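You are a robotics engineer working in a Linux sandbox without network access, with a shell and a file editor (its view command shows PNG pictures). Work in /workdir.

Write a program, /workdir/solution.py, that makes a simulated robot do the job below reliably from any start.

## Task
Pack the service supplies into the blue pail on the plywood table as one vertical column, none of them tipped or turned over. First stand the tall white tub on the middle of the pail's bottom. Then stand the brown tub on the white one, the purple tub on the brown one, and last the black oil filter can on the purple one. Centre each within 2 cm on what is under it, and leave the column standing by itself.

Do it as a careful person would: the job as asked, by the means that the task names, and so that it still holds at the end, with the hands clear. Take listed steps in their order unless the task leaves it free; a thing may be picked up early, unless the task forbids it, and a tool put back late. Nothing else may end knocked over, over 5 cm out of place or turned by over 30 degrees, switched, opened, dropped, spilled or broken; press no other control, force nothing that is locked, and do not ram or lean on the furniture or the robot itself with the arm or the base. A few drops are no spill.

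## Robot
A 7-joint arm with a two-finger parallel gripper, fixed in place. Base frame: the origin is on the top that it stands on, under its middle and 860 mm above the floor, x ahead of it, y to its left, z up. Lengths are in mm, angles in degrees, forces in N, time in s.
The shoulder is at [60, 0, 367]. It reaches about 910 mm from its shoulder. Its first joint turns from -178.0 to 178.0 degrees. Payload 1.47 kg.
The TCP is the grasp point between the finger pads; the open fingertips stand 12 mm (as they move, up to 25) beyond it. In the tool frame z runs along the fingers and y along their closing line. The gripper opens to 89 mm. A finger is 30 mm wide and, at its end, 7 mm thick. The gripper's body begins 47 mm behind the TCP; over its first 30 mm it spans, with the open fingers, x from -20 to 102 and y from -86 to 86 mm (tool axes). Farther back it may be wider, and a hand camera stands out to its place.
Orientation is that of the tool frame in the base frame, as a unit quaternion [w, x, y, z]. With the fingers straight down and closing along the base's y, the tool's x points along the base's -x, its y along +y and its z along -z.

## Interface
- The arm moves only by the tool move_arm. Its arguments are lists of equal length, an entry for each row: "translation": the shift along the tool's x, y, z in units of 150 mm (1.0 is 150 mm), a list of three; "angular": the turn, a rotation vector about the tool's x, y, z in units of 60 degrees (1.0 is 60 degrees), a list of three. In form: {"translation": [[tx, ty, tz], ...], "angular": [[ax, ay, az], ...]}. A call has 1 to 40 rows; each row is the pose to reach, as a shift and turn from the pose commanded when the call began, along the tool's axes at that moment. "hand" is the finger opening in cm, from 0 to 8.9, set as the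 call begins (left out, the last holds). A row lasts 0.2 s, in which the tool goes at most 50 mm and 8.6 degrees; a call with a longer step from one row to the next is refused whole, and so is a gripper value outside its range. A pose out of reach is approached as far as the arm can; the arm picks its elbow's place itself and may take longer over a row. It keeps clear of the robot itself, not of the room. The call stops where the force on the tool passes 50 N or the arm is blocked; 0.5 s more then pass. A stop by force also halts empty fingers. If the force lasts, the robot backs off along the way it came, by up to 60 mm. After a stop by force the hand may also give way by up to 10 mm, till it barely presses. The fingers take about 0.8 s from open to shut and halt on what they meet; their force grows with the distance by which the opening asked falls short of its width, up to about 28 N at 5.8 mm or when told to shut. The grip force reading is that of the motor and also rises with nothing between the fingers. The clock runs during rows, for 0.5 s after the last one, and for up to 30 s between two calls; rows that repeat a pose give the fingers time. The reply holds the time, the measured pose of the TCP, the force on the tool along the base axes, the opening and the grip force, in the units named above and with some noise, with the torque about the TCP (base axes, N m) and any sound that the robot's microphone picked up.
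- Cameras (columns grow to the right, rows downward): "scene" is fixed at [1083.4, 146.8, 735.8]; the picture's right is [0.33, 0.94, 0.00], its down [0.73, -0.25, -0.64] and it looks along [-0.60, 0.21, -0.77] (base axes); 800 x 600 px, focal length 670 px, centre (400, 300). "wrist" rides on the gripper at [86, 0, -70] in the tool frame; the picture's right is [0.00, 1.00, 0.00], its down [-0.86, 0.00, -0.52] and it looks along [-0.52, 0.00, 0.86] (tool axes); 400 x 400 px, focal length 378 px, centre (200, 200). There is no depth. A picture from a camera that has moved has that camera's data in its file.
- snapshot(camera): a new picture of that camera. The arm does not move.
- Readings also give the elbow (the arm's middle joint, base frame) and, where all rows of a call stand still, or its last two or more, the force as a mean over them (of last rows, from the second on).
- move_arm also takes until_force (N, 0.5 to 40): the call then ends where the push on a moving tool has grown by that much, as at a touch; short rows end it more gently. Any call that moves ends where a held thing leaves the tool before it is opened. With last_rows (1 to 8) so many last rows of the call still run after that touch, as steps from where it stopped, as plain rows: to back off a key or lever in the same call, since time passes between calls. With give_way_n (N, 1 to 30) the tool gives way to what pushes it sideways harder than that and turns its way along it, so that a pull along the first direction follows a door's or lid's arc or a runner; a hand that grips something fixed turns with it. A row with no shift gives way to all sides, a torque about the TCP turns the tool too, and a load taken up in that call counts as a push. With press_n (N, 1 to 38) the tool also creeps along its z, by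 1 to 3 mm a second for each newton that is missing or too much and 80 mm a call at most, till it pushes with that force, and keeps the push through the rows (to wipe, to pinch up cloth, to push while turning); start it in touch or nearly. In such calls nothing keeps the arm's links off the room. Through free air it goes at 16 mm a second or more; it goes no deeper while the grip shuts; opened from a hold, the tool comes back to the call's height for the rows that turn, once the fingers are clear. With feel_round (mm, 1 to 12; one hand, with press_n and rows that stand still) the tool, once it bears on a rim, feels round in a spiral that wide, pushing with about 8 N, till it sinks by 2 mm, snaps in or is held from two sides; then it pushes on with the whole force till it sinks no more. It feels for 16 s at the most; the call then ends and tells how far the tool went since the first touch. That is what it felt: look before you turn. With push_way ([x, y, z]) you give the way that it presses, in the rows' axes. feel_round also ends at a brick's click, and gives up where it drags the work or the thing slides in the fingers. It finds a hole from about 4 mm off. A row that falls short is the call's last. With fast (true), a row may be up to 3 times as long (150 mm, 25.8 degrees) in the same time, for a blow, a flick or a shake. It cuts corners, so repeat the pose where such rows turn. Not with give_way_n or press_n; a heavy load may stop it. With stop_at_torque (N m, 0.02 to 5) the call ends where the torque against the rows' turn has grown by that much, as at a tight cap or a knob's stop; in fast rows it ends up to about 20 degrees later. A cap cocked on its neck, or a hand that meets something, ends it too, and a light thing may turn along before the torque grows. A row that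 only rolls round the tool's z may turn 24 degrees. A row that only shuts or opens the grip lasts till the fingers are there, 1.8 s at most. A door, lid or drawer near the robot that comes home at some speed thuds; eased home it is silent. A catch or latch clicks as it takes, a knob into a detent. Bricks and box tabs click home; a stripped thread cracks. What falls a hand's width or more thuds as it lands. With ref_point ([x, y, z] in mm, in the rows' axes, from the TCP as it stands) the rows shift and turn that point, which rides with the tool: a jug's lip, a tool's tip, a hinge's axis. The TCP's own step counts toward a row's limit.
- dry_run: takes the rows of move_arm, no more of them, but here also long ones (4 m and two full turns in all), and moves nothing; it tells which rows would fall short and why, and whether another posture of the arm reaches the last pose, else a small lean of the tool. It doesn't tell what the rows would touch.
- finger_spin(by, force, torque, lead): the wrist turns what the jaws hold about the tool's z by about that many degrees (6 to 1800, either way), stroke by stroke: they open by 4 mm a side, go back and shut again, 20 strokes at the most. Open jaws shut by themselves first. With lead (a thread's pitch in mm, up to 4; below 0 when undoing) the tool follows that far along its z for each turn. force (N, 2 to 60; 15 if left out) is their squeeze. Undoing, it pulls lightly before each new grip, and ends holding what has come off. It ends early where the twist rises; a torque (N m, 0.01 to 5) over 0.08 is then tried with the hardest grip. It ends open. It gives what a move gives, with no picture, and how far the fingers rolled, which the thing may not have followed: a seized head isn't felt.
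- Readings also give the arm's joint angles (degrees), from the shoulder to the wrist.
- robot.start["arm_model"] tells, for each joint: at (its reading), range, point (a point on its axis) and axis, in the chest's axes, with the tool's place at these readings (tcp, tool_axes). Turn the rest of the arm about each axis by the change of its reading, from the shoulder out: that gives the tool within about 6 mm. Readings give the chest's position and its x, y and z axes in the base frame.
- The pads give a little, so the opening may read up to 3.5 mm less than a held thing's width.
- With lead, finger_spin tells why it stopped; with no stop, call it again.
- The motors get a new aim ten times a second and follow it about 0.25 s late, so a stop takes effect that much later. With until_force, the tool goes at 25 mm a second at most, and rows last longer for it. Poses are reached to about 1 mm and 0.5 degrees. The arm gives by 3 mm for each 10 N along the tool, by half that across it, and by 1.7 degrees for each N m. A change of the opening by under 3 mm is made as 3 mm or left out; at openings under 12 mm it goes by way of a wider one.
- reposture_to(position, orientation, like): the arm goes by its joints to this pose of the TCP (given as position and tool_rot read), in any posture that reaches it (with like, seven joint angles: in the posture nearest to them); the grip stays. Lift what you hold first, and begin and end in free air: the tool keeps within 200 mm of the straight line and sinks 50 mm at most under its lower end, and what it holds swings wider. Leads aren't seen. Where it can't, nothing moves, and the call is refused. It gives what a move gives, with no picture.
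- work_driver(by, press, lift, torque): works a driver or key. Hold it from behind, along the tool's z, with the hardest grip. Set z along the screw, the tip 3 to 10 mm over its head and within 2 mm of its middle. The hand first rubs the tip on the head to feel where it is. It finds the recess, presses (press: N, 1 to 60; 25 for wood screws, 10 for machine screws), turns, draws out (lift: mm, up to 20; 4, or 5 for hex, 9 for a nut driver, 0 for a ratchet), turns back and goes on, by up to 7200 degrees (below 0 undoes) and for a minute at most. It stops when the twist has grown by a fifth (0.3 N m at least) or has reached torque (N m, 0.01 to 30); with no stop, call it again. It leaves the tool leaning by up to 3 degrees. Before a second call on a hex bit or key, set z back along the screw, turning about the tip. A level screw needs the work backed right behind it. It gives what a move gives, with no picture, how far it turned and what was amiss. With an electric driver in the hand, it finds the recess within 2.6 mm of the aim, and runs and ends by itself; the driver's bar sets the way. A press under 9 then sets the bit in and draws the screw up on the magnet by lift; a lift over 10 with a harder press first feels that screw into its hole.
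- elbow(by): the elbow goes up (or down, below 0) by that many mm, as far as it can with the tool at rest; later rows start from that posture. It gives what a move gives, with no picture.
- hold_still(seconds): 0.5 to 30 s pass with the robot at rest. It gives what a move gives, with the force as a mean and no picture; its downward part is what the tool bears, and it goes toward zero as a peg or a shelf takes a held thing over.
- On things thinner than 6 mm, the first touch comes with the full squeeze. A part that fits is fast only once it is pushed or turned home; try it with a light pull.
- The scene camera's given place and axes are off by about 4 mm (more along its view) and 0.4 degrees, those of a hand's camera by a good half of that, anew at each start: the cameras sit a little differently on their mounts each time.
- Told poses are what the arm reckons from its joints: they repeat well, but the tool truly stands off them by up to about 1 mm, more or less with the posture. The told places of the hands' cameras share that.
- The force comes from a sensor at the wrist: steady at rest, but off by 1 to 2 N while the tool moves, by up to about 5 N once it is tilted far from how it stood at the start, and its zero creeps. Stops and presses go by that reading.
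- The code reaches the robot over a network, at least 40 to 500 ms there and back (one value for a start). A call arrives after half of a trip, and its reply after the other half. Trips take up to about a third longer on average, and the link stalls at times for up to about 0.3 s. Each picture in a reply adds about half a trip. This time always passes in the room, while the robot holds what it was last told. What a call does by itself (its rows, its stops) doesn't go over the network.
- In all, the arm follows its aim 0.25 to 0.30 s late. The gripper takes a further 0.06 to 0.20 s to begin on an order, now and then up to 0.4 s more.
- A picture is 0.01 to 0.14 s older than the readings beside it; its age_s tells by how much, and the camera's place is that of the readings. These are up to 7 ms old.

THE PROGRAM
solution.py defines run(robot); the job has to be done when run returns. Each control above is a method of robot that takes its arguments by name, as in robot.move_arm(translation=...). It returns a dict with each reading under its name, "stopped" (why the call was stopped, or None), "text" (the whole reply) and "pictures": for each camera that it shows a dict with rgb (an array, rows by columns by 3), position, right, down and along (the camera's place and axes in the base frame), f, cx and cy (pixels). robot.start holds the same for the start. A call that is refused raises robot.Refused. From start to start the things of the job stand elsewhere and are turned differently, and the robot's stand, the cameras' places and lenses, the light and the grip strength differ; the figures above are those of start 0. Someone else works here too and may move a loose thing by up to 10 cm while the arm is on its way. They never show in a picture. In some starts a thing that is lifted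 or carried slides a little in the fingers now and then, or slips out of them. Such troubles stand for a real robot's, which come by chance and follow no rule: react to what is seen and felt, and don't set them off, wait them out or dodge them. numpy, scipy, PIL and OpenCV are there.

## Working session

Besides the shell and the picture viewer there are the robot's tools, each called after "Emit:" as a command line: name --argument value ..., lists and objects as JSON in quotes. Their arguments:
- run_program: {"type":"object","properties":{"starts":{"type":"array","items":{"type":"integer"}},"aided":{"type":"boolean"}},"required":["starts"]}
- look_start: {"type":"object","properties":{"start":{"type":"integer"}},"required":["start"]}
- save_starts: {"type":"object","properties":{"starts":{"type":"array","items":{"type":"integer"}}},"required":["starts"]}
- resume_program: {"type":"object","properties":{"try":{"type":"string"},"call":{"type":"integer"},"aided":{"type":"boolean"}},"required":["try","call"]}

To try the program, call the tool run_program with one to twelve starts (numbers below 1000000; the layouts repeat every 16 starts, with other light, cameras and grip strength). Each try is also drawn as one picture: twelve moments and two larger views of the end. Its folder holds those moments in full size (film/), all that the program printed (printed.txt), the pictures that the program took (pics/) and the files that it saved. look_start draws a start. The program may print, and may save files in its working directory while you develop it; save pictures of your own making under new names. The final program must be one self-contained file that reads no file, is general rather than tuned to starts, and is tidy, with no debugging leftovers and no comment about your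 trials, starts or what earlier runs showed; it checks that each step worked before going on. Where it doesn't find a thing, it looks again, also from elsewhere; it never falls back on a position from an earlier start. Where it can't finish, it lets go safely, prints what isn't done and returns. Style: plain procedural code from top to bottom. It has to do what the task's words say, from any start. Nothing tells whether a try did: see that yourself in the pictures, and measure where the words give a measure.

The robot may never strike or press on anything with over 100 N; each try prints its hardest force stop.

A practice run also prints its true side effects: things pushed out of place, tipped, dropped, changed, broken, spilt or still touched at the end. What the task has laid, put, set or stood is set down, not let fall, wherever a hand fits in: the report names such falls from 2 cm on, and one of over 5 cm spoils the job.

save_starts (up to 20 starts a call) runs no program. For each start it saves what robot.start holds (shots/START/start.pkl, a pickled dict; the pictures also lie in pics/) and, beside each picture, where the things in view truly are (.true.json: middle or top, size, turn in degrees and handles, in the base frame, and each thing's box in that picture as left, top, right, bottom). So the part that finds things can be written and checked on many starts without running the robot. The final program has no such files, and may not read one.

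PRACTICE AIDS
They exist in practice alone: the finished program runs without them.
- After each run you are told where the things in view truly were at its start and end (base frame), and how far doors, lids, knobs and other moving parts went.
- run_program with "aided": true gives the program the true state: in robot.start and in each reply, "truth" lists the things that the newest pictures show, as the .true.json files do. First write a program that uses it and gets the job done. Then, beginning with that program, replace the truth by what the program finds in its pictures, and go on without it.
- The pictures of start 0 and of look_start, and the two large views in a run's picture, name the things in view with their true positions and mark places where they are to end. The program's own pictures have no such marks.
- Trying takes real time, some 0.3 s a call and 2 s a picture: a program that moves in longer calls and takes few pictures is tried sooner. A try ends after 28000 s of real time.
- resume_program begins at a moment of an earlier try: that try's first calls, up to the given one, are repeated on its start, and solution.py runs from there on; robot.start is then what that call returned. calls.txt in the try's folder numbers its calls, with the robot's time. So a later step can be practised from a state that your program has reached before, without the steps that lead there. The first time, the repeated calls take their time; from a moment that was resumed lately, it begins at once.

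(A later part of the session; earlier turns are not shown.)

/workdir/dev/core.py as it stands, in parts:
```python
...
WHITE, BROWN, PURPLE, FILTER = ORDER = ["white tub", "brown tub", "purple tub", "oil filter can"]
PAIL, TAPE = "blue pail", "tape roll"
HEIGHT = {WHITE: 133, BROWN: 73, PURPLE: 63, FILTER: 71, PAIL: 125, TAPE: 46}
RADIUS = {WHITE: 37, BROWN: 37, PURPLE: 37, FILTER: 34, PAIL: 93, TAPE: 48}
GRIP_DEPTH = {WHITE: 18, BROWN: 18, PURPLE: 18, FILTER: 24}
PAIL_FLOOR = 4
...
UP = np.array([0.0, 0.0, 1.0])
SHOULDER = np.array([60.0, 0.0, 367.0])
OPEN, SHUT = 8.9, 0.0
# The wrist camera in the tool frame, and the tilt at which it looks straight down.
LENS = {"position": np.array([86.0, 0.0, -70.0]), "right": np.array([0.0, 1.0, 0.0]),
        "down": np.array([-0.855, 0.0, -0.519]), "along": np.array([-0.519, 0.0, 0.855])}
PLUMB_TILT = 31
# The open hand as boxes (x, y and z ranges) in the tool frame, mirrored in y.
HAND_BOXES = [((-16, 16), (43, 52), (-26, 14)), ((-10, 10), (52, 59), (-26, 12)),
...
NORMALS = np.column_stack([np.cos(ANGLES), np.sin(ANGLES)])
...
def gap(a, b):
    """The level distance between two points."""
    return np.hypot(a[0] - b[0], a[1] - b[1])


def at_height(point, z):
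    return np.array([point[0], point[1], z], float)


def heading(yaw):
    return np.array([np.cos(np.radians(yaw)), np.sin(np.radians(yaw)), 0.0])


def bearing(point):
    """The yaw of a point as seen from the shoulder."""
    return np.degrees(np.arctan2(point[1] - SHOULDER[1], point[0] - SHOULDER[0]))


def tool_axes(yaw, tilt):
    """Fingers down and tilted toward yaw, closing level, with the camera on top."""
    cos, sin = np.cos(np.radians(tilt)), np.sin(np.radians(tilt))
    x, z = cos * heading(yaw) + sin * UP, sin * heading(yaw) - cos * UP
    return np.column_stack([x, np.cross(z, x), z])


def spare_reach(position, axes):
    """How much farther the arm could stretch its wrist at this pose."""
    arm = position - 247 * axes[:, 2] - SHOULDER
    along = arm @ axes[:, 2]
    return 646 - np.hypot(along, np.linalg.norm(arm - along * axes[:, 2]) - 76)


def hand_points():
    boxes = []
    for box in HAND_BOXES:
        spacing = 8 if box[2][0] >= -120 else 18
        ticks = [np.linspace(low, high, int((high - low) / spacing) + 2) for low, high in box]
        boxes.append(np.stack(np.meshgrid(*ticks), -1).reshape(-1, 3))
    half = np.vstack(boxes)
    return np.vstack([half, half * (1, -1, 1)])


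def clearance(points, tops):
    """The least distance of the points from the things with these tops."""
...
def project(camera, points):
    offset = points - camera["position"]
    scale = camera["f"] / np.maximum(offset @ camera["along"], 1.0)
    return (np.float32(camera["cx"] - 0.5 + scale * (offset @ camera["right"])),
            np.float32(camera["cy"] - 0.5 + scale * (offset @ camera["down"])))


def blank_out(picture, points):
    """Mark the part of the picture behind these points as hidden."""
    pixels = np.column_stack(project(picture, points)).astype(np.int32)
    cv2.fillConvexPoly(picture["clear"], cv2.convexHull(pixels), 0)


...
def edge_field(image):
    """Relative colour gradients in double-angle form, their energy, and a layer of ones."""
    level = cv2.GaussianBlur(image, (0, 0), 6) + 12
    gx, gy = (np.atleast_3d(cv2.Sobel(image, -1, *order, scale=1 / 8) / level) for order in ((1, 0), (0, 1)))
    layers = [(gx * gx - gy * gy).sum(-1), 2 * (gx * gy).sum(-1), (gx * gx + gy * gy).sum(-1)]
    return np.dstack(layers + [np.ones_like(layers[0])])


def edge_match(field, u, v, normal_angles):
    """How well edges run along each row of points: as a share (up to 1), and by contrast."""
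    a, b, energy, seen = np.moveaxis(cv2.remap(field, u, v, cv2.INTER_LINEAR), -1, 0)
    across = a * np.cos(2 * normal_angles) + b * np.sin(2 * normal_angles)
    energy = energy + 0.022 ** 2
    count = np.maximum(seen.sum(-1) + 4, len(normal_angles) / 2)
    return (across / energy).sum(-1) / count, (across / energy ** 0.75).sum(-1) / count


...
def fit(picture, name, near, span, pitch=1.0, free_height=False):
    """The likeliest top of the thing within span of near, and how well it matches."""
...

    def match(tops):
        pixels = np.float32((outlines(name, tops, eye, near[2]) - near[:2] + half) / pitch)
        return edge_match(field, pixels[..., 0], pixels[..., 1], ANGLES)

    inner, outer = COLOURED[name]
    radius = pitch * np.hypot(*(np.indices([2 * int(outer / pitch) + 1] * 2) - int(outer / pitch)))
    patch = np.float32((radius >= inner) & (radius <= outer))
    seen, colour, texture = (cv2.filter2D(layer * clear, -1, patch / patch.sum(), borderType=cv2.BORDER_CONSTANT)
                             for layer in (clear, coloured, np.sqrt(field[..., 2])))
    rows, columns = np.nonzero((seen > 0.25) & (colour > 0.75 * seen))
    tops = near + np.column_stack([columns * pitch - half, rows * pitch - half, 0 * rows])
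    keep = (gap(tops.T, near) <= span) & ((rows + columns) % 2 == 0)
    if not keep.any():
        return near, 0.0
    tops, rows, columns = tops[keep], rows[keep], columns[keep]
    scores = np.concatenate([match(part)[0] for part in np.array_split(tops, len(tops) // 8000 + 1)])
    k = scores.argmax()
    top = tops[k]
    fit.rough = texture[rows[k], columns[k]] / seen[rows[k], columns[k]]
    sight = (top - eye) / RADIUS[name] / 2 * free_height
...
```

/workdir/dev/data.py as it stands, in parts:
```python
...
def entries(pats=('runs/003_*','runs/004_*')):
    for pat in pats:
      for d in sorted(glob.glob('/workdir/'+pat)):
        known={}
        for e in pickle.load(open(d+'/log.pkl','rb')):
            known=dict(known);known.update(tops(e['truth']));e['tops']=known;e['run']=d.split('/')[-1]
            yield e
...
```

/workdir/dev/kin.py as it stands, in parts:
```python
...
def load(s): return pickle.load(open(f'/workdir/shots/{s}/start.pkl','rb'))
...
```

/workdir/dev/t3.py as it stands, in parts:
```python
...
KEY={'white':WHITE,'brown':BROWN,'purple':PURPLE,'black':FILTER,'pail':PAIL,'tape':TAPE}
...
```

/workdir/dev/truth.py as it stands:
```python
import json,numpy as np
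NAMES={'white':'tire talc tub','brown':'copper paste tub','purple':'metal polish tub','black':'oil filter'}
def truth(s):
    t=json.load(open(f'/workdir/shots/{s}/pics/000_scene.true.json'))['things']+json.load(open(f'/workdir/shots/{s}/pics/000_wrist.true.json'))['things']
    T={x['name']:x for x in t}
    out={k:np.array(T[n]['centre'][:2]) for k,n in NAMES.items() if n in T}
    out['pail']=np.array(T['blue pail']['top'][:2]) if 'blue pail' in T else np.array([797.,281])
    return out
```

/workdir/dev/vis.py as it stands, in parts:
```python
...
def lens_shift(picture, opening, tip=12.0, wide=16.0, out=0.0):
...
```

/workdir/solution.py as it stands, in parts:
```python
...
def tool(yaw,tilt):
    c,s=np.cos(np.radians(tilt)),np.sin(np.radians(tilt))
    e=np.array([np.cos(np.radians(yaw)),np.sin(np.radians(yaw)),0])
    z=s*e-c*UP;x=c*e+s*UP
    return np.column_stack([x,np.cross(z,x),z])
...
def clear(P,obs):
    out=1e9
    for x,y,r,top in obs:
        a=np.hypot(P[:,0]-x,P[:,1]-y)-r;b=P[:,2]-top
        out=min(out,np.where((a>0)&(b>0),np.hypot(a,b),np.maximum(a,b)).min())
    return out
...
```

```bash
cd /workdir/dev; python3 - <<'E'
import pickle,numpy as np,glob
from scipy.spatial.transform import Rotation as Rot
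np.set_printoptions(precision=3,suppress=True,linewidth=200)
for s in (0,1,5,11,15,17,47):
    st=pickle.load(open(f'/workdir/shots/{s}/start.pkl','rb'));c=st['pictures']['wrist'];q=st['tool_rot'];R=Rot.from_quat([*q[1:],q[0]]).as_matrix()
    print(s,st['position'],R.T@(np.array(c['position'])-st['position']),R.T@np.array(c['along']),c['f'],type(c['position']),st['gripper_width'],st['joint angles'])
E
python3 - <<'E'
s=open('/workdir/dev/core.py').read()
s=s.replace('''# The wrist camera in the tool frame, and the tilt at which it looks straight down.
LENS = {"position": np.array([86.0, 0.0, -70.0]), "right": np.array([0.0, 1.0, 0.0]),
        "down": np.array([-0.855, 0.0, -0.519]), "along": np.array([-0.519, 0.0, 0.855])}
PLUMB_TILT = 31
''','''RANGE = 960  # nothing farther from the shoulder than this belongs to the job
''')
s=s.replace('''def hand_points():''','''def circle(middle, radius):
    return middle + radius * np.column_stack([NORMALS, np.zeros(len(NORMALS))])


def hand_points():''')
s=s.replace("count = np.maximum(seen.sum(-1) + 4, len(normal_angles) / 2)","count = np.maximum(seen.sum(-1) + 4, 0.75 * len(normal_angles))")
s=s.replace('''    seen, colour, texture = (cv2.filter2D(layer * clear, -1, patch / patch.sum(), borderType=cv2.BORDER_CONSTANT)
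                             for layer in (clear, coloured, np.sqrt(field[..., 2])))
''','''    seen, colour = (cv2.filter2D(layer, -1, patch / patch.sum(), borderType=cv2.BORDER_CONSTANT)
                    for layer in (clear, clear * coloured))
''')
s=s[:s.index("    keep = (gap(tops.T, near)")]+'''    tops = tops[(gap(tops.T, near) <= span) & (gap(tops.T, SHOULDER) < RANGE) & ((rows + columns) % 2 == 0)]
    if not len(tops):
        return near, 0.0
    scores = [match(part)[0] for part in np.array_split(tops, len(tops) // 8000 + 1)]
    top = tops[np.concatenate(scores).argmax()]
    sight = (top - eye) / RADIUS[name] / 2 * free_height
    nudges = (np.indices([5, 5, 5]).reshape(3, -1).T - 2) @ np.array([(1, 0, 0), (0, 1, 0), sight])
    for size in (0.8, 0.5, 0.25, 0.12):
        tops = top + size * pitch * nudges
        top = tops[match(tops)[1].argmax()]
    return top, match(top[None])[0][0]


def find(picture, name, near, span, least=0.62):
    """The top of the thing, level with near and within span of it, or None."""
    top, score = fit(picture, name, near, span, pitch=1.0 if span < 200 else 1.5)
    return top if score >= least else None


def find_pail(picture, heights, pitch):
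    """The middle of the pail's rim, its height told by its size, or None."""
    fits = [fit(picture, PAIL, at_height(SHOULDER, z), RANGE, pitch, free_height=True) for z in heights]
    top, score = max(fits, key=lambda pair: pair[1])
    return top if score >= 0.55 else None


def take_picture(job, camera):
    """A new picture; that of the wrist camera with its true place and the fingers marked hidden."""
    picture = dict(job["robot"].snapshot(camera=camera)["pictures"][camera])
    picture["clear"] = np.zeros(picture["rgb"].shape[:2], np.uint8)
    picture["clear"][3:-3, 3:-3] = 1
    if camera == "wrist":
        position, axes = pose(job)
        pad = job["reply"]["gripper_width"] / 2
        finger = np.array([(x, y, z) for x in (-18, 18) for y in (pad - 1.5, pad + 40)
                           for z in (-40, min(50.6 - 0.8 * pad, 26))])
        for side in (1, -1):
            blank_out(picture, position + finger * (1, side, 1) @ axes.T)
        picture["position"] = picture["position"] + axes @ job["lens shift"]
    return picture


def calibrate_lens(job, picture):
    """Correct the wrist camera's place by where the edges of the open fingers show."""
    position, axes = pose(job)
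    pad = job["reply"]["gripper_width"] / 2
    edges = [((13.6, pad, 9.6), (-8.4, pad, 9.6)), ((-13.4, pad, 4.6), (-13.4, pad, -6.4))]
    lines = np.array([np.linspace(*edge, 20) * (1, side, 1) for edge in edges for side in (1, -1)])
    lines = position + lines @ axes.T
    u, v = project(picture, lines)
    normal_angles = np.repeat(np.arctan2(u[:, 0] - u[:, -1], v[:, -1] - v[:, 0]), 20)
    field = edge_field(cv2.GaussianBlur(np.float32(picture["rgb"]), (0, 0), 1.5))
    shift = np.zeros(3)
    for size, count in ((0.7, 12), (0.15, 5)):
        shifts = shift + size * (np.indices([2 * count + 1] * 3).reshape(3, -1).T - count)
        points = lines.reshape(-1, 3) - (shifts @ axes.T)[:, None]
        share, contrast = edge_match(field, *project(picture, points), normal_angles)
        shift = shifts[contrast.argmax()]
    if share[contrast.argmax()] > 0.65:
        job["lens shift"] = job["lens shift"] + shift


# ---------------------------------------------------------------- motion

def pose(job):
    w, x, y, z = job["reply"]["tool_rot"]
    return np.array(job["reply"]["position"], float), Rotation.from_quat([x, y, z, w]).as_matrix()


def move(job, position, axes, step=40, until_force=None):
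    """Go straight to a pose, easing in and out, step mm a row at most. Tells if it got there."""
    start, start_axes = pose(job)
    shift = start_axes.T @ (position - start)
    turn = Rotation.from_matrix(start_axes.T @ axes).as_rotvec(degrees=True)
    rows = int(np.clip(np.ceil(1.6 * max(np.linalg.norm(shift) / step, np.linalg.norm(turn) / 7)), 2, 40))
    done = (1 - np.cos(np.pi * np.arange(1, rows + 1) / rows))[:, None] / 2
    guard = {"until_force": until_force} if until_force else {}
    job["reply"] = job["robot"].move_arm(translation=(done * shift / 150).tolist(),
                                         angular=(done * turn / 60).tolist(), **guard)
    stopped = job["reply"]["stopped"] or ""
    if not guard and ("force" in stopped or "block" in stopped):
        raise RuntimeError("the arm met something on its way")
    return not stopped and np.linalg.norm(pose(job)[0] - position) < 5


def rest(job, hand):
    """Stand still with this finger opening. Returns the upward force on the tool."""
    job["reply"] = job["robot"].move_arm(translation=[[0, 0, 0]] * 3, angular=[[0, 0, 0]] * 3, hand=hand)
    return job["reply"].get("mean force", job["reply"]["contact_force"])[2]


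def rise(job, height, step=40):
    position, axes = pose(job)
    return position[2] > height - 3 or move(job, at_height(position, height), axes, step)


def free_height(job):
    """The height of the TCP at which the empty hand passes over everything."""
    return max([top[2] for top in job["tops"].values()], default=0.0) + 60


def travel(job, position, axes):
    """Take the empty hand up, across and down to a pose."""
    height = free_height(job)
    rise(job, height)
    arrived = move(job, at_height(position, max(position[2], height)), axes)
    return arrived and (position[2] >= height or move(job, position, axes))


def look_at(job, point, distance):
    """A wrist picture of the point from that far, as steeply from above as the arm's reach allows."""
    for tilt in range(35, 71, 5):
        axes = tool_axes(bearing(point), tilt)
        position = point - axes @ (job["lens"] + distance * job["gaze"])
        position[2] = max(position[2], free_height(job))
        if spare_reach(position, axes) > 15:
            break
    travel(job, position, axes)
    return take_picture(job, "wrist")


# ---------------------------------------------------------------- finding things

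def places_around(point):
    """Places to search in the arm's range, nearest to the point first."""
    return [at_height(SHOULDER, point[2]) + reach * heading(bearing(point) + turn)
            for turn in (0, 20, -20, 40, -40) for reach in (760, 560)]


def locate_pail(job):
    """Turn the arm to the work, calibrate its camera and measure the pail and the table's height."""
    scene = take_picture(job, "scene")
    heights = np.arange(-100, 251, 35)
    guess = find_pail(scene, heights, 3.0)
    if guess is None:
        guess = scene["position"] - scene["along"] * scene["position"][2] / scene["along"][2]
    yaw = bearing(guess)
    x, y, z, w = Rotation.from_matrix(tool_axes(yaw, 31)).as_quat()
    job["reply"] = job["robot"].reposture_to(
        position=(at_height(SHOULDER, 340) + 500 * heading(yaw)).tolist(),
        orientation=[float(w), float(x), float(y), float(z)], like=[float(yaw), 0, 0, 110, 0, 40, 0])
    rest(job, OPEN)
    calibrate_lens(job, take_picture(job, "wrist"))
    for place in [guess] + places_around(guess):
        top = find_pail(look_at(job, place, 400), np.arange(-100, 251, 20), 3.0)
        if top is None:
            continue
        picture = look_at(job, top, 300)
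        calibrate_lens(job, picture)
        top = find_pail(take_picture(job, "wrist"), top[2] + np.arange(-24, 25, 8), 1.5)
        if top is not None:
            job["tops"][PAIL], job["table"] = top, top[2] - HEIGHT[PAIL]
            return
    raise RuntimeError("the blue pail was not found")


def survey(job, picture, aim, span):
    """Note the things outside the column that the picture shows. Returns their names."""
    seen = []
    for name in [TAPE, PAIL] + ORDER[len(job["column"]):]:
        top = find(picture, name, job["tops"][name], 30) if name in job["tops"] else None
        if top is None:
            top = find(picture, name, at_height(aim, job["table"] + HEIGHT[name]), span)
        if top is not None:
            job["tops"][name] = top
            seen.append(name)
            if name == TAPE:
                blank_out(picture, circle(top, 42))  # its core looks like a lid
    return seen


def places_to_look(job, name):
    """Where the thing was last, where the scene camera sees it, then all around the pail."""
    if name in job["tops"]:
        yield job["tops"][name]
    pail = at_height(job["tops"][PAIL], job["table"] + HEIGHT[name])
    scene = take_picture(job, "scene")
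    for _ in range(2):
        guess = find(scene, name, pail, 600)
        if guess is not None:
            yield guess
            blank_out(scene, circle(guess, 45))
    yield from places_around(pail)


def locate(job, name):
    """Find the thing and its neighbours in a wrist picture taken right above it."""
    for place in places_to_look(job, name):
        for _ in range(3):
            picture = look_at(job, at_height(place, job["table"]), 480)
            if name not in survey(job, picture, place, 300):
                break
            if gap(job["tops"][name], place) < 30:
                return job["tops"][name]
            place = job["tops"][name]
    raise RuntimeError(f"the {name} was not found standing upright")


# ---------------------------------------------------------------- the job

def column_height(job, count):
    """The height of the column's top with count things in it."""
    return job["table"] + PAIL_FLOOR + sum(HEIGHT[name] for name in ORDER[:count])


def support(job):
    return job["column"][-1] if job["column"] else PAIL


def others(job, name):
    return {other: top for other, top in job["tops"].items() if other != name}


def plan_grasp(job, name):
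    """The yaw and tilt that reach the thing and its goal and keep the hand clearest of the rest."""
    hand, obstacles = hand_points(), others(job, name)
    start = job["tops"][name] - GRIP_DEPTH[name] * UP
    goal = at_height(job["tops"][support(job)], column_height(job, len(job["column"]) + 1) - GRIP_DEPTH[name])
    plans = []
    for tilt in range(20, 61, 5):
        goal_axes = tool_axes(bearing(goal), tilt)
        goal_reach = min(spare_reach(goal + lift * UP, goal_axes) for lift in (0, 50, 170 * (name == WHITE)))
        goal_room = clearance(goal + hand @ goal_axes.T, obstacles)
        for turn in range(-80, 81, 5):
            axes = tool_axes(bearing(start) + turn, tilt)
            reach = min(goal_reach, spare_reach(start, axes))
            if reach > 0:
                room = min(goal_room, clearance(start + hand @ axes.T, obstacles))
                blocked = sum(np.linalg.norm(axes - tried) < 0.3 for tried in job["blocked"])
                merit = min(room, 20) - 0.15 * max(20 - reach, 0) - 0.02 * abs(turn) - 0.03 * abs(tilt - 30)
                plans.append((merit - 10 * blocked, bearing(start) + turn, tilt))
    if not plans:
        raise RuntimeError(f"the {name} or its goal is out of reach")
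    return max(plans)[1:]


def holds(job, name):
    rest(job, SHUT)
    return abs(job["reply"]["gripper_width"] - 2 * RADIUS[name] + 2) < 8


def grip(job, name):
    """Shut the fingers on the thing's sides, looking again on the way down. Tells if they hold it."""
    top = locate(job, name)
    yaw, tilt = plan_grasp(job, name)
    axes = tool_axes(yaw, tilt)
    above = top + 40 * UP
    if not travel(job, at_height(above, max(above[2], job["tops"][PAIL][2] + 60)), axes):
        job["blocked"].append(axes)
        return False
    if pose(job)[0][2] > above[2] + 3:
        move(job, above, axes, until_force=6)
    seen = find(take_picture(job, "wrist"), name, top, 120, least=0.45)
    if seen is None:
        return False
    job["tops"][name] = seen
    if gap(seen, top) > 8:
        return False
    grasp = seen - GRIP_DEPTH[name] * UP
    if not (move(job, seen + 35 * UP, axes, until_force=6) and move(job, grasp, axes, until_force=5)):
        job["blocked"].append(axes)
        return False
    seen = find(take_picture(job, "wrist"), name, seen, 20, least=0.3)
    if seen is None or gap(seen, grasp) > 8:
        return False
    job["held"] = {"name": name, "position": grasp, "axes": axes, "tilt": tilt}
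    return holds(job, name)


def carry_height(job):
    """The height of the TCP at which the held thing passes over everything, even if it slides."""
    name = job["held"]["name"]
    return max(top[2] for top in others(job, name).values()) + 45 + HEIGHT[name] - GRIP_DEPTH[name]


def set_down(job, position, axes):
    """Lower the held thing till it stands. Tells if that was at about this position of the TCP."""
    hanging = rest(job, SHUT)
    move(job, position + 12 * UP, axes, until_force=5)
    for _ in range(4):
        borne = rest(job, SHUT) - hanging
        if job["reply"]["gripper_width"] < 30:
            return False
        if borne > 0.8:
            return pose(job)[0][2] < position[2] + 40
        move(job, position - 12 * UP, axes, step=3, until_force=3.5)
    return False


def stack(job):
    """Stand the held thing on the middle of its support. Tells if it stands there."""
    name, under = job["held"]["name"], support(job)
    if not (rise(job, carry_height(job), step=20) and holds(job, name)):
        return False
    for _ in range(3):
        # Stop short, where the camera sees the support past the held thing.
        top = job["tops"][under]
        axes = tool_axes(bearing(top), job["held"]["tilt"])
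        over, outward = at_height(top, carry_height(job)), heading(bearing(top))
        lens, sight = axes @ job["lens"], axes @ Rotation.from_euler("y", 23, degrees=True).apply(job["gaze"])
        short = (lens + sight * (top[2] - over[2] - lens[2]) / sight[2]) @ outward - RADIUS[under]
        if not (move(job, over - short * outward, axes, step=25) and holds(job, name)):
            return False
        picture = take_picture(job, "wrist")
        blank_out(picture, circle(pose(job)[0] + GRIP_DEPTH[name] * UP, RADIUS[name] + 3))
        seen = find(picture, under, top, 130, least=0.45)
        if seen is None:
            return False
        job["tops"][under] = seen
        if gap(seen, top) < 15:
            goal = at_height(seen, column_height(job, len(job["column"]) + 1) - GRIP_DEPTH[name])
            return move(job, at_height(goal, over[2]), axes, step=20) and set_down(job, goal, axes)
    return False


def release(job):
    """Open the fingers and draw the hand straight up off the thing."""
    rest(job, OPEN)
    job["held"] = None
    rise(job, max(free_height(job), pose(job)[0][2] + 60), step=25)


def put_back(job):
    """Stand whatever is still in the fingers where it was taken, and let go."""
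    held = job["held"]
    rest(job, SHUT)
    if job["reply"]["gripper_width"] > 30:
        if gap(pose(job)[0], held["position"]) > 10:
            rise(job, carry_height(job), step=20)
            move(job, at_height(held["position"], carry_height(job)), held["axes"], step=25)
        set_down(job, held["position"], held["axes"])
    release(job)


def inspect_column(job):
    """See which thing tops the column, and count it in if it is centred on what is under it."""
    count = len(job["column"]) + 1
    for distance in (260, 380):
        picture = look_at(job, at_height(job["tops"][support(job)], column_height(job, count)), distance)
        pail = find(picture, PAIL, job["tops"][PAIL], 130, least=0.5)
        if pail is not None:
            job["tops"][PAIL] = pail
        for level in range(count, 0, -1):
            name = ORDER[level - 1]
            top = find(picture, name, at_height(job["tops"][PAIL], column_height(job, level)), 60)
            if top is not None:
                was_in, job["column"] = level < count, ORDER[:level - 1]
                job["tops"][name] = top
                if was_in or gap(top, job["tops"][support(job)]) < 10:
                    job["column"].append(name)
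                return
    job["column"] = []


def build_column(job):
    locate_pail(job)
    for _ in range(20):
        name = ORDER[len(job["column"])]
        if grip(job, name) and stack(job):
            job["tops"][name] = pose(job)[0] + GRIP_DEPTH[name] * UP
            job["blocked"] = []
            release(job)
            inspect_column(job)
        elif job["held"]:
            left_its_place = gap(pose(job)[0], job["held"]["position"]) > 30
            put_back(job)
            if left_its_place:
                inspect_column(job)
        if job["column"] == ORDER:
            return
    raise RuntimeError("too many attempts failed")


def run(robot):
    job = {"robot": robot, "reply": robot.start, "lens shift": np.zeros(3),
           "tops": {}, "column": [], "held": None, "blocked": []}
    position, axes = pose(job)
    wrist = robot.start["pictures"]["wrist"]
    job["lens"], job["gaze"] = axes.T @ (wrist["position"] - position), axes.T @ wrist["along"]
    try:
        build_column(job)
        print("The column stands in the pail.")
    except (RuntimeError, robot.Refused) as trouble:
        print(f"Not stacked: {', '.join(ORDER[len(job['column']):])} ({trouble}).")
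        try:
            if job["held"]:
                put_back(job)
            rise(job, free_height(job))
        except (RuntimeError, robot.Refused) as trouble:
            print(f"The hand could not be drawn clear ({trouble}).")
'''
open('/workdir/dev/core.py','w').write(s)
E
cat > wrap.py <<'E'


# ================= DEV LOGGING =================
import pickle as _pk, time as _tm, traceback as _tb
_L=[];_P=[];_J={}
def _say(*a): _L.append('%6.1f '%_J.get('job',{}).get('reply',{}).get('time_s',0)+' '.join(str(np.round(x,1)) if isinstance(x,(np.ndarray,float)) else str(x) for x in a))
def _wrap(name,after):
    f=globals()[name]
    def g(*a,**k):
        if a and isinstance(a[0],dict) and 'robot' in a[0]: _J['job']=a[0]
        r=f(*a,**k);after(r,*a,**k);return r
    globals()[name]=g
def _pic(r,job,cam):
    r['id']=len(_P);_P.append(dict(pic=r,cam=cam,tag=str(len(_P)),state={k:v for k,v in job['reply'].items() if k!='pictures'}));_say('PIC',r['id'],cam)
_wrap('take_picture',_pic)
_wrap('fit',lambda r,p,n,near,span,pitch=1,free_height=False:(not free_height) and _say('  fit',p['id'],n,'span',span,r[0],'%.2f'%r[1]))
_wrap('find_pail',lambda r,p,*a:_say('  find_pail',p['id'],r))
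_wrap('calibrate_lens',lambda r,job,p:_say('lens',job['lens shift']))
_wrap('move',lambda r,job,p,R,step=40,until_force=None:_say('move',p,'err',pose(job)[0]-p,'reach %.0f'%spare_reach(p,R),'uf',until_force,r,(job['reply']['stopped'] or '')[:60],job['reply'].get('heard',''),'w',job['reply']['gripper_width'],'F',job['reply']['contact_force']))
_wrap('rest',lambda r,job,h:_say('rest',h,'%.2f'%r,'w',job['reply']['gripper_width'],job['reply']['gripper_force'],job['reply']['stopped'],job['reply'].get('heard','')))
def _plan(r,job,name):
    R=tool_axes(*r);p=job['tops'][name]-GRIP_DEPTH[name]*UP
    _say('PLAN',name,'turn %.0f tilt %d'%(r[0]-bearing(p),r[1]),'room %.1f'%clearance(p+hand_points()@R.T,others(job,name)),'reach %.0f'%spare_reach(p,R))
_wrap('plan_grasp',_plan)
_wrap('grip',lambda r,job,n:_say('GRIP',n,r))
_wrap('stack',lambda r,job:_say('STACK',r))
_wrap('put_back',lambda r,job:_say('PUT_BACK'))
_wrap('inspect_column',lambda r,job:_say('COLUMN',len(job['column'])))
_run=run
def run(robot):
    _L.clear();_P.clear();_J.clear()
    try: _run(robot)
    except Exception: print(_tb.format_exc())
    finally:
        open('dev.txt','w').write('\n'.join(_L)+'\n');_pk.dump(_P,open('log.pkl','wb'))
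        print('fails:',[l.strip() for l in _L if ('GRIP' in l or 'STACK' in l) and 'False' in l])
E
cat > mk.sh <<'E'
cat /workdir/dev/core.py /workdir/dev/wrap.py > /workdir/solution.py
E
sh mk.sh; cd ..; python3 -c "import solution"
```

```text
0 [520.1, 122.4, 253.2] [ 85.2  -0.3 -70.1] [-0.519 -0.001  0.855] 378.1 <class 'numpy.ndarray'> 88.9 [-60.4, 36.6, 85.0, 119.7, -41.5, 63.7, -135.2]
1 [179.1, 433.2, 254.9] [ 85.501   0.37  -70.399] [-0.518 -0.     0.856] 378.1 <class 'numpy.ndarray'> 88.7 [68.6, 1.2, 6.0, 128.1, -0.1, 50.6, -105.2]
5 [133.9, 356.3, 347.2] [ 86.319   0.246 -70.246] [-0.516  0.001  0.857] 378.1 <class 'numpy.ndarray'> 88.8 [71.1, -21.4, 6.4, 134.7, 2.4, 66.6, -104.0]
11 [90.5, 493.6, 258.8] [ 85.9   0.6 -69.8] [-0.516 -0.001  0.856] 378.1 <class 'numpy.ndarray'> 88.7 [80.8, 9.1, 5.9, 117.7, -1.2, 53.3, -92.7]
15 [440.0, 45.8, 319.3] [ 86.   -0.8 -69.9] [-0.515  0.     0.857] 378.1 <class 'numpy.ndarray'> 88.9 [82.5, -42.3, -62.9, 132.2, -38.5, 74.5, -140.7]
17 [112.9, 509.7, 270.1] [ 85.7     0.34  -70.099] [-0.518 -0.     0.855] 378.1 <class 'numpy.ndarray'> 88.7 [77.7, 11.3, 6.8, 112.8, -1.6, 55.9, -94.8]
47 [303.7, -313.1, 336.6] [ 86.1   0.6 -69.8] [-0.517  0.001  0.856] 378.1 <class 'numpy.ndarray'> 89.0 [-58.1, -14.3, 5.6, 130.2, 1.5, 64.0, 126.7]
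```

```bash
cd /workdir/dev; cat > t9.py <<'E'
from t3 import *
from truth import truth
np.set_printoptions(precision=1,suppress=True,linewidth=200)
for s in range(16):
    T=truth(s);tape={5:(660,700),11:(-27,910),15:(920,-30)}.get(s,(625,662))
    job=dict(tops={KEY[k]:np.array([*T[k][:2],-60+HEIGHT[KEY[k]]],float) for k in('white','brown','purple','black','pail')},column=[],blocked=[],table=-60)
    job['tops'][TAPE]=np.array([*tape,-14.]);line='%2d'%s;t0=time.time()
    for n in ORDER:
        y,t=plan_grasp(job,n);R=tool_axes(y,t);p=job['tops'][n]-GRIP_DEPTH[n]*UP
        g=at_height(job['tops'][PAIL],column_height(job,len(job['column'])+1)-GRIP_DEPTH[n]);G=tool_axes(bearing(g),t)
        line+=' | %3.0f %2d room %4.1f/%4.1f reach %2.0f/%2.0f'%(y-bearing(p),t,min(99,clearance(p+hand_points()@R.T,others(job,n))),clearance(g+hand_points()@G.T,others(job,n)),spare_reach(p,R),spare_reach(g,G))
        job['tops'][n]=g+GRIP_DEPTH[n]*UP;job['column'].append(n)
    print(line)
print(time.time()-t0,len(hand_points()))
seen=set()
for e in entries():
    if e['tag'] in('overview','pail') and e['run'][-1] in '014':
        job=dict(reply=e['state']);job['lens shift']=np.zeros(3);calibrate_lens(job,e['pic']);p,R=pose(job)
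        print(e['run'],job['lens shift'],vis.lens_shift(e['pic'],e['state']['gripper_width'])[0]+[2.6,.2,-2.4],R.T@(e['pic']['position']-p))
E
python3 t9.py
```

```text
 0 | -15 25 room 16.8/16.6 reach 108/20 |   0 30 room 40.6/35.5 reach 46/44 |   0 30 room 54.3/25.7 reach 52/47 |   0 30 room 99.0/27.7 reach 198/43
 1 |   0 25 room 72.9/16.6 reach 184/20 | -15 30 room 23.9/35.5 reach 55/44 |   0 30 room 33.0/25.7 reach 64/47 |   0 30 room 99.0/27.7 reach 202/43
 2 |   0 25 room 32.9/16.6 reach 152/20 |   0 30 room 27.8/35.5 reach 58/44 |   0 30 room 34.6/25.7 reach 185/47 |   0 30 room 99.0/27.7 reach 150/43
 3 |   0 25 room 36.4/16.6 reach 184/20 | -25 35 room 23.2/34.9 reach 19/56 |   0 25 room 23.0/26.5 reach 47/30 |   0 30 room 99.0/27.7 reach 145/43
 4 |   0 25 room 24.5/16.6 reach 125/20 | -40 50 room 20.1/34.3 reach  2/79 |   0 30 room 35.8/25.7 reach 65/47 |   0 30 room 99.0/27.7 reach 206/43
 5 |   0 40 room 44.7/11.5 reach 158/ 6 |   0 45 room 21.1/34.3 reach 17/30 |   0 40 room 38.4/24.8 reach 33/28 |   0 40 room 99.0/26.7 reach 142/28
 6 |   0 25 room 80.0/16.6 reach 183/20 | -40 50 room 18.8/34.3 reach 12/79 |   0 30 room 50.1/25.7 reach 43/47 |   0 30 room 99.0/27.7 reach 145/43
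 7 |   0 25 room 83.7/16.6 reach 205/20 |   0 30 room 34.5/35.5 reach 72/44 |   0 30 room 22.3/25.7 reach 46/47 |   0 30 room 99.0/27.7 reach 170/43
 8 |   0 25 room 41.5/16.6 reach 167/20 |   0 35 room 44.7/34.9 reach 19/56 |   0 30 room 38.4/25.7 reach 38/47 |   0 30 room 99.0/27.7 reach 184/43
 9 | -15 25 room 17.6/16.6 reach 114/20 |   0 30 room 44.0/35.5 reach 46/44 |   0 25 room 25.1/26.5 reach 11/30 |   0 30 room 99.0/27.7 reach 131/43
10 |   0 25 room 39.7/16.6 reach 133/20 |   0 35 room 31.3/34.9 reach 26/56 |   0 30 room 38.8/25.7 reach 48/47 |   0 30 room 99.0/27.7 reach 174/43
11 |   0 30 room 58.6/14.7 reach 170/ 1 | -15 40 room 25.5/34.5 reach 20/35 |  25 40 room 21.0/24.8 reach 15/41 |   0 35 room 99.0/27.1 reach 147/27
12 |   0 25 room 73.9/16.6 reach 193/20 | -50 35 room 19.6/34.9 reach 16/56 |   0 30 room 36.1/25.7 reach 56/47 |   0 30 room 87.0/27.7 reach 69/43
13 | -35 25 room 19.0/16.6 reach 80/20 |   0 30 room 51.1/35.5 reach 207/44 |   0 30 room 23.7/25.7 reach 45/47 |   0 30 room 99.0/27.7 reach 117/43
14 |   0 25 room 46.3/16.6 reach 192/20 | -55 50 room 17.4/34.3 reach  8/79 |   0 30 room 54.6/25.7 reach 64/47 |   0 30 room 99.0/27.7 reach 190/43
15 |   0 25 room 17.6/16.6 reach 121/17 | -25 50 room  0.1/34.3 reach 13/77 |   0 25 room 25.1/26.5 reach 46/28 |   0 30 room 99.0/27.7 reach 159/40
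0.3145925998687744 2618
003_start0 [ 2.2 -0.4 -2.1] [ 2.1  0.5 -1.7] [ 85.6   0.6 -69.9]
003_start0 [ 2.1 -0.4 -2.1] [ 1.9  0.6 -1.5] [ 85.5   0.6 -69.7]
004_start1 [1.5 1.7 1.5] [2.1 1.2 1.9] [ 86.3  -0.8 -70. ]
004_start1 [2.4 1.9 1.7] [1.9 1.1 2.1] [ 85.3  -0.8 -70. ]
004_start10 [ 0.1  1.1 -3. ] [ 0.3  1.7 -2.5] [ 85.9   0.5 -69.7]
004_start10 [-0.1  1.  -2.9] [ 0.1  1.7 -2.5] [ 86.1   0.8 -69.8]
004_start11 [ 0.9  0.4 -2.2] [ 0.7  0.2 -1.7] [ 85.5  -0.2 -69.6]
004_start11 [ 0.7  0.3 -2.1] [ 0.7  0.2 -1.5] [ 85.9  -0.4 -69.5]
004_start4 [-0.7  2.8 -1.2] [-1.7  2.6 -1.5] [ 84.8  -0.2 -70.6]
004_start4 [-0.8  2.9 -1.1] [-1.7  2.6 -1.4] [ 84.8  -0.7 -70.6]
```

Emit:
run_program --starts '[15,13,14,4,11]'

```text
start 15: the program ran to its end; ended at 306 s after 186 calls; force stops 0; side effects: none; picture: runs/006_start15/film.png
truly, at the start (base frame, mm): tire talc tub middle [714.0, -200.0, 7.0], turned -55.0 degrees; blue pail top [762.0, -365.0, -56.0], turned 180.0 degrees; copper paste tub middle [834.0, -222.0, -23.0], turned -85.0 degrees; metal polish tub middle [800.0, -63.0, -28.0], turned 102.0 degrees; oil filter middle [689.0, -52.0, -24.0], turned -164.0 degrees
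truly, at the end (base frame, mm): tire talc tub middle [765.0, -368.0, 10.0], turned -73.0 degrees; copper paste tub middle [764.0, -367.0, 113.0], turned -72.0 degrees; metal polish tub middle [762.0, -367.0, 181.0], turned 79.0 degrees; oil filter middle [762.0, -367.0, 248.0], turned 167.0 degrees; pail bail middle [702.0, -386.0, 15.0], turned to -0.0 degrees (shut 0.0, open 236.0)
truly, parts that move: pail bail turns from 0 (shut) to 236 (open) degrees: -0 at the start, -0 to -0 on the way, -0 at the end
The column stands in the pail.
fails: ['29.3 STACK False', '179.1 STACK False', '205.5 STACK False', '227.8 STACK False', '252.8 STACK False']

start 13: the program ran to its end; ended at 276 s after 142 calls; force stops 0; side effects: none; picture: runs/006_start13/film.png
truly, at the start (base frame, mm): tire talc tub middle [667.0, 368.0, 7.0], turned 116.0 degrees; copper paste tub middle [477.0, 406.0, -23.0], turned -131.0 degrees; metal polish tub middle [518.0, 599.0, -28.0], turned 82.0 degrees; oil filter middle [544.0, 474.0, -24.0], turned -42.0 degrees
truly, at the end (base frame, mm): tire talc tub middle [797.0, 281.0, 10.0], turned 141.0 degrees; copper paste tub middle [796.0, 281.0, 113.0], turned -154.0 degrees; metal polish tub middle [795.0, 280.0, 181.0], turned 36.0 degrees; oil filter middle [793.0, 280.0, 248.0], turned -65.0 degrees; pail bail middle [770.0, 224.0, 15.0], turned to -0.0 degrees (shut 0.0, open 236.0)
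truly, parts that move: pail bail turns from 0 (shut) to 236 (open) degrees: -0 at the start, -0 to -0 on the way, -0 at the end
The column stands in the pail.
fails: ['35.3 STACK False', '166.6 STACK False']

start 14: the program ran to its end; ended at 212 s after 120 calls; force stops 0; side effects: none; picture: runs/006_start14/film.png
truly, at the start (base frame, mm): tire talc tub middle [588.0, 308.0, 7.0], turned 44.0 degrees; blue pail top [797.0, 281.0, -56.0], turned -135.0 degrees; copper paste tub middle [704.0, 406.0, -23.0], turned -14.0 degrees; metal polish tub middle [528.0, 565.0, -28.0], turned -170.0 degrees; oil filter middle [501.0, 402.0, -24.0], turned 61.0 degrees
truly, at the end (base frame, mm): tire talc tub middle [800.0, 281.0, 10.0], turned 36.0 degrees; copper paste tub middle [799.0, 282.0, 113.0], turned 30.0 degrees; metal polish tub middle [798.0, 282.0, 181.0], turned 167.0 degrees; oil filter middle [796.0, 281.0, 248.0], turned 36.0 degrees; pail bail middle [770.0, 224.0, 15.0], turned to -0.0 degrees (shut 0.0, open 236.0)
truly, parts that move: pail bail turns from 0 (shut) to 236 (open) degrees: -0 at the start, -0 to -0 on the way, -0 at the end; degreaser spray bottle trigger turns from 0 (shut) to 24 (open) degrees: -0 at the start, -0 to -0 on the way, -0 at the end
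The column stands in the pail.
fails: ['118.6 GRIP purple tub False']

start 4: the program ran to its end; ended at 219 s after 126 calls; force stops 0; side effects: none; picture: runs/006_start4/film.png
truly, at the start (base frame, mm): tire talc tub middle [636.0, 361.0, 7.0], turned -37.0 degrees; copper paste tub middle [726.0, 443.0, -23.0], turned -172.0 degrees; metal polish tub middle [559.0, 536.0, -28.0], turned -28.0 degrees; oil filter middle [445.0, 432.0, -24.0], turned 49.0 degrees
truly, at the end (base frame, mm): tire talc tub middle [796.0, 281.0, 10.0], turned -48.0 degrees; copper paste tub middle [795.0, 281.0, 113.0], turned -144.0 degrees; metal polish tub middle [793.0, 280.0, 181.0], turned -71.0 degrees; oil filter middle [791.0, 279.0, 248.0], turned 22.0 degrees; pail bail middle [770.0, 224.0, 15.0], turned to -0.0 degrees (shut 0.0, open 236.0)
truly, parts that move: pail bail turns from 0 (shut) to 236 (open) degrees: -0 at the start, -0 to -0 on the way, -0 at the end; degreaser spray bottle trigger turns from 0 (shut) to 24 (open) degrees: -0 at the start, -0 to -0 on the way, -0 at the end
The column stands in the pail.
fails: ['120.0 STACK False']

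start 11: the program ran to its end; ended at 206 s after 116 calls; force stops 0; side effects: none; picture: runs/006_start11/film.png
truly, at the start (base frame, mm): tire talc tub middle [142.0, 640.0, 7.0], turned -163.0 degrees; blue pail top [365.0, 762.0, -56.0], turned -90.0 degrees; copper paste tub middle [176.0, 787.0, -23.0], turned -30.0 degrees; metal polish tub middle [-12.0, 788.0, -28.0], turned -23.0 degrees; oil filter middle [-2.0, 648.0, -24.0], turned -87.0 degrees; pail bail middle [386.0, 702.0, 15.0], turned to -0.0 degrees (shut 0.0, open 236.0)
truly, at the end (base frame, mm): tire talc tub middle [365.0, 762.0, 10.0], turned -178.0 degrees; copper paste tub middle [364.0, 761.0, 113.0], turned -28.0 degrees; metal polish tub middle [363.0, 759.0, 181.0], turned -50.0 degrees; oil filter middle [363.0, 757.0, 248.0], turned -114.0 degrees; pail bail middle [386.0, 702.0, 15.0], turned to -0.0 degrees (shut 0.0, open 236.0)
truly, parts that move: pail bail turns from 0 (shut) to 236 (open) degrees: -0 at the start, -0 to -0 on the way, -0 at the end; degreaser spray bottle trigger turns from 0 (shut) to 24 (open) degrees: -0 at the start, -0 to -0 on the way, -0 at the end
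The column stands in the pail.
fails: []
```

```bash
cd /workdir; sed -n '1,75p' runs/006_start15/dev.txt | cut -c1-200; echo; for s in 15 13 4; do grep -B5 "STACK False" runs/006_start$s/dev.txt | cut -c1-200; done
```

```text
   0.0 PIC 0 scene
   0.0   find_pail 0 [ 757.8 -377.8   33.8]
   5.8 rest 8.9 -0.21 w 88.9 0.0 None 
   5.8 PIC 1 wrist
   5.8 lens [ 4.5  0.2 -4.6]
   8.7 move [ 706.3 -350.7  326.2] err [0.1 0.8 0.5] reach 102 uf None True   w 88.9 F [-0.4, 0.0, 0.1]
   8.7 PIC 2 wrist
   8.7   find_pail 2 [ 763.4 -364.3   61.5]
  11.2 move [ 717.6 -341.3  254.2] err [-0.1 -0.2 -0.1] reach 107 uf None True   w 88.9 F [-0.1, -0.1, 0.0]
  11.2 PIC 3 wrist
  11.2 lens [ 4.5  0.  -4.6]
  11.2 PIC 4 wrist
  11.2   find_pail 4 [ 762.2 -365.1   67.3]
  11.2 PIC 5 scene
  11.2   fit 5 white tub span 600 [ 721.5 -191.2   75.3] 0.76
  15.9 move [ 660.1 -174.2  314.5] err [ 0.  -0.1 -0.4] reach 212 uf None True   w 88.9 F [-0.2, -0.3, -0.1]
  15.9 PIC 6 wrist
  15.9   fit 6 tape roll span 300 [909.4  26.7 -11.7] 0.51
  15.9   fit 6 blue pail span 30 [ 761.  -363.6   67.3] 0.52
  15.9   fit 6 blue pail span 300 [ 761.7 -365.7   67.3] 0.66
  15.9   fit 6 white tub span 300 [ 713.2 -199.3   75.3] 0.91
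  15.9   fit 6 brown tub span 300 [ 830.5 -221.    15.3] 0.76
  15.9   fit 6 purple tub span 300 [798.9 -64.1   5.3] 0.84
  15.9   fit 6 oil filter can span 300 [689.2 -52.1  13.3] 0.89
  15.9 PLAN white tub turn 0 tilt 25 room 19.0 reach 123
  18.8 move [ 713.2 -199.3  135.3] err [ 0.4 -0.6  0.1] reach 135 uf None True   w 88.9 F [0.1, -0.2, 0.1]
  19.8 move [ 713.2 -199.3  127.3] err [-0.6  0.8 -0.4] reach 134 uf None True   w 88.9 F [0.0, 0.1, 0.1]
  20.9 move [ 713.2 -199.3  115.3] err [ 0.3  0.2 -0.4] reach 133 uf 6 True   w 88.9 F [-0.2, -0.2, -0.1]
  20.9 PIC 7 wrist
  20.9   fit 7 white tub span 120 [ 714.5 -200.4   75.3] 0.85
  22.1 move [ 714.5 -200.4  110.3] err [ 0.3 -0.6  1.6] reach 131 uf 6 True   w 88.9 F [-0.2, -0.1, 0.2]
  25.0 move [ 714.5 -200.4   57.3] err [-0.7 -0.1 -0.9] reach 121 uf 5 True   w 88.9 F [-0.2, -0.1, -0.1]
  25.0 PIC 8 wrist
  25.0   fit 8 white tub span 20 [ 714.2 -199.4   75.3] 0.47
  26.8 rest 0.0 0.04 w 73.0 25.2 None 
  26.8 GRIP white tub True
  29.3 move [ 713.9 -200.2  227.3] err [ -0.2  -0.8 -59.4] reach 131 uf None False stopped in row 9: the held thing left the tool; the commande  w 0.0 F [-0.5, -0.4, -0.2]
  29.3 STACK False
  30.6 rest 0.0 0.03 w 0.0 20.8 None 
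  32.8 rest 8.9 0.03 w 88.9 0.0 None 
  34.2 move [ 713.8 -200.7  228. ] err [-0.3  0.2 -0.2] reach 131 uf None True   w 88.9 F [-0.2, -0.3, -0.1]
  34.2 PUT_BACK
  35.9 move [ 653.3 -182.4  314.5] err [-0.7 -1.   0.2] reach 216 uf None True   w 88.9 F [-0.3, -0.4, -0.3]
  35.9 PIC 9 wrist
  35.9   fit 9 tape roll span 300 [ 823.  -345.1  -11.7] 0.21
  35.9   fit 9 blue pail span 30 [ 761.  -363.9   67.3] 0.49
  35.9   fit 9 blue pail span 300 [ 761.3 -364.7   67.3] 0.60
  35.9   fit 9 white tub span 30 [ 712.6 -199.9   75.3] 0.91
  35.9   fit 9 brown tub span 30 [ 833.1 -223.3   15.3] 0.71
  35.9   fit 9 purple tub span 30 [799.6 -64.5   5.3] 0.84
  35.9   fit 9 oil filter can span 30 [689.2 -52.1  13.3] 0.92
  35.9 PLAN white tub turn 0 tilt 25 room 18.8 reach 123
  38.6 move [ 712.6 -199.9  135.3] err [ 0.4 -0.  -0.2] reach 135 uf None True   w 88.9 F [-0.3, -0.3, -0.1]
  39.6 move [ 712.6 -199.9  127.3] err [ 0.3 -0.  -0.4] reach 135 uf None True   w 88.9 F [-0.1, -0.2, 0.0]
  40.7 move [ 712.6 -199.9  115.3] err [-0.3 -0.1  0.5] reach 133 uf 6 True   w 88.9 F [-0.3, 0.0, 0.1]
  40.7 PIC 10 wrist
  40.7   fit 10 white tub span 120 [ 713.8 -200.3   75.3] 0.86
  41.9 move [ 713.8 -200.3  110.3] err [ 0.2 -0.3  0.5] reach 131 uf 6 True   w 88.9 F [0.0, 0.1, 0.0]
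  44.7 move [ 713.8 -200.3   57.3] err [-0.4 -0.  -0.6] reach 122 uf 5 True   w 88.9 F [0.0, 0.0, 0.0]
  44.7 PIC 11 wrist
  44.7   fit 11 white tub span 20 [ 713.3 -199.4   75.3] 0.50
  47.0 rest 0.0 -0.05 w 71.1 25.6 None 
  47.0 GRIP white tub True
  50.5 move [ 713.1 -200.5  227.3] err [-0.3  0.6  0.4] reach 133 uf None True   w 71.4 F [-0.2, -0.3, -3.9]
  51.7 rest 0.0 -3.89 w 71.4 26.3 None 
  54.3 move [ 730.8 -349.7  227.3] err [-0.4 -0.3 -0.4] reach 60 uf None True   w 71.4 F [-0.1, -0.2, -3.7]
  55.5 rest 0.0 -3.60 w 71.4 25.7 None 
  55.5 PIC 12 wrist
  55.5   fit 12 blue pail span 130 [ 761.8 -365.8   67.3] 0.77
  57.0 move [ 761.8 -365.8  227.3] err [0.4 0.1 1.1] reach 26 uf None True   w 71.4 F [-0.1, 0.0, -3.7]
  58.2 rest 0.0 -3.93 w 71.4 25.4 None 
  65.0 move [ 761.8 -365.8   73.3] err [-0.3  0.1 15. ] reach 20 uf 5 False stopped in row 7: the force on the tool changed by as much a  w 71.4 F [-0.3, -0.3, -2.1]
  66.4 rest 0.0 -2.37 w 71.4 26.2 None 
  66.4 STACK True
  67.8 rest 8.9 -0.51 w 88.9 0.0 None 

  25.0 PIC 8 wrist
  25.0   fit 8 white tub span 20 [ 714.2 -199.4   75.3] 0.47
  26.8 rest 0.0 0.04 w 73.0 25.2 None 
  26.8 GRIP white tub True
  29.3 move [ 713.9 -200.2  227.3] err [ -0.2  -0.8 -59.4] reach 131 uf None False stopped in row 9: the held thing left the tool; the commande  w 0.0 F [-0.5, -0.4, -0.2]
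  29.3 STACK False
--
 173.5 PIC 26 wrist
 173.5   fit 26 oil filter can span 20 [689.7 -52.7  13.3] 0.79
 175.3 rest 0.0 -0.10 w 65.4 25.8 None 
 175.3 GRIP oil filter can True
 179.1 move [689.2 -51.9 307.3] err [  -0.5   -0.8 -133.3] reach 189 uf None False stopped in row 15: the held thing left the tool; the command thud w 0.0 F [-0.2, -0.3, -0.3]
 179.1 STACK False
--
 198.5 PIC 30 wrist
 198.5   fit 30 oil filter can span 20 [693.1 -11.8  13.3] 0.79
 200.8 rest 0.0 0.07 w 64.2 25.4 None 
 200.8 GRIP oil filter can True
 205.5 move [692.1 -12.2 307.3] err [  0.2   0.3 -41. ] reach 188 uf None False stopped in row 20: the held thing left the tool; the command thud w 53.6 F [-0.4, -0.3, -0.3]
 205.5 STACK False
--
 222.7 PIC 33 wrist
 222.7   fit 33 oil filter can span 20 [690.  -13.2  13.3] 0.77
 224.5 rest 0.0 -0.08 w 64.2 25.6 None 
 224.5 GRIP oil filter can True
 227.8 move [690.  -14.  307.3] err [   0.5    1.7 -165.7] reach 190 uf None False stopped in row 13: the held thing left the tool; the command thud w 0.0 F [-0.2, 0.1, -0.4]
 227.8 STACK False
--
 245.9 PIC 36 wrist
 245.9   fit 36 oil filter can span 20 [662.4  -9.5  13.3] 0.77
 248.0 rest 0.0 -0.05 w 63.8 25.4 None 
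 248.0 GRIP oil filter can True
 252.8 move [661.4  -9.5 307.3] err [  0.    0.4 -22.4] reach 217 uf None False stopped in row 22: the held thing left the tool; the command thud w 43.7 F [-0.2, -0.2, -0.4]
 252.8 STACK False
  30.1 PIC 8 wrist
  30.1   fit 8 white tub span 20 [667.1 366.6  74.1] 0.56
  32.6 rest 0.0 0.43 w 73.5 27.8 None 
  32.6 GRIP white tub True
  35.3 move [667.4 368.2 226.1] err [  0.4   0.9 -58.9] reach 87 uf None False stopped in row 9: the held thing left the tool; the commande  w 0.0 F [0.4, 0.2, 0.3]
  35.3 STACK False
--
 160.7 PIC 21 wrist
 160.7   fit 21 purple tub span 20 [518.6 598.3   4.1] 0.53
 163.1 rest 0.0 -0.01 w 73.5 27.7 None 
 163.1 GRIP purple tub True
 166.6 move [518.2 599.4 241.1] err [  0.5  -0.1 -84. ] reach 79 uf None False stopped in row 13: the held thing left the tool; the command  w 33.2 F [-0.7, -0.9, -0.6]
 166.6 STACK False
 115.2 PIC 18 wrist
 115.2   fit 18 purple tub span 20 [558.4 536.6   7.2] 0.49
 117.0 rest 0.0 0.01 w 71.0 28.1 None 
 117.0 GRIP purple tub True
 120.0 move [560.1 537.  244.2] err [   0.5    0.3 -115.7] reach 99 uf None False stopped in row 12: the held thing left the tool; the command  w 0.0 F [-0.8, 0.2, -0.1]
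 120.0 STACK False
```

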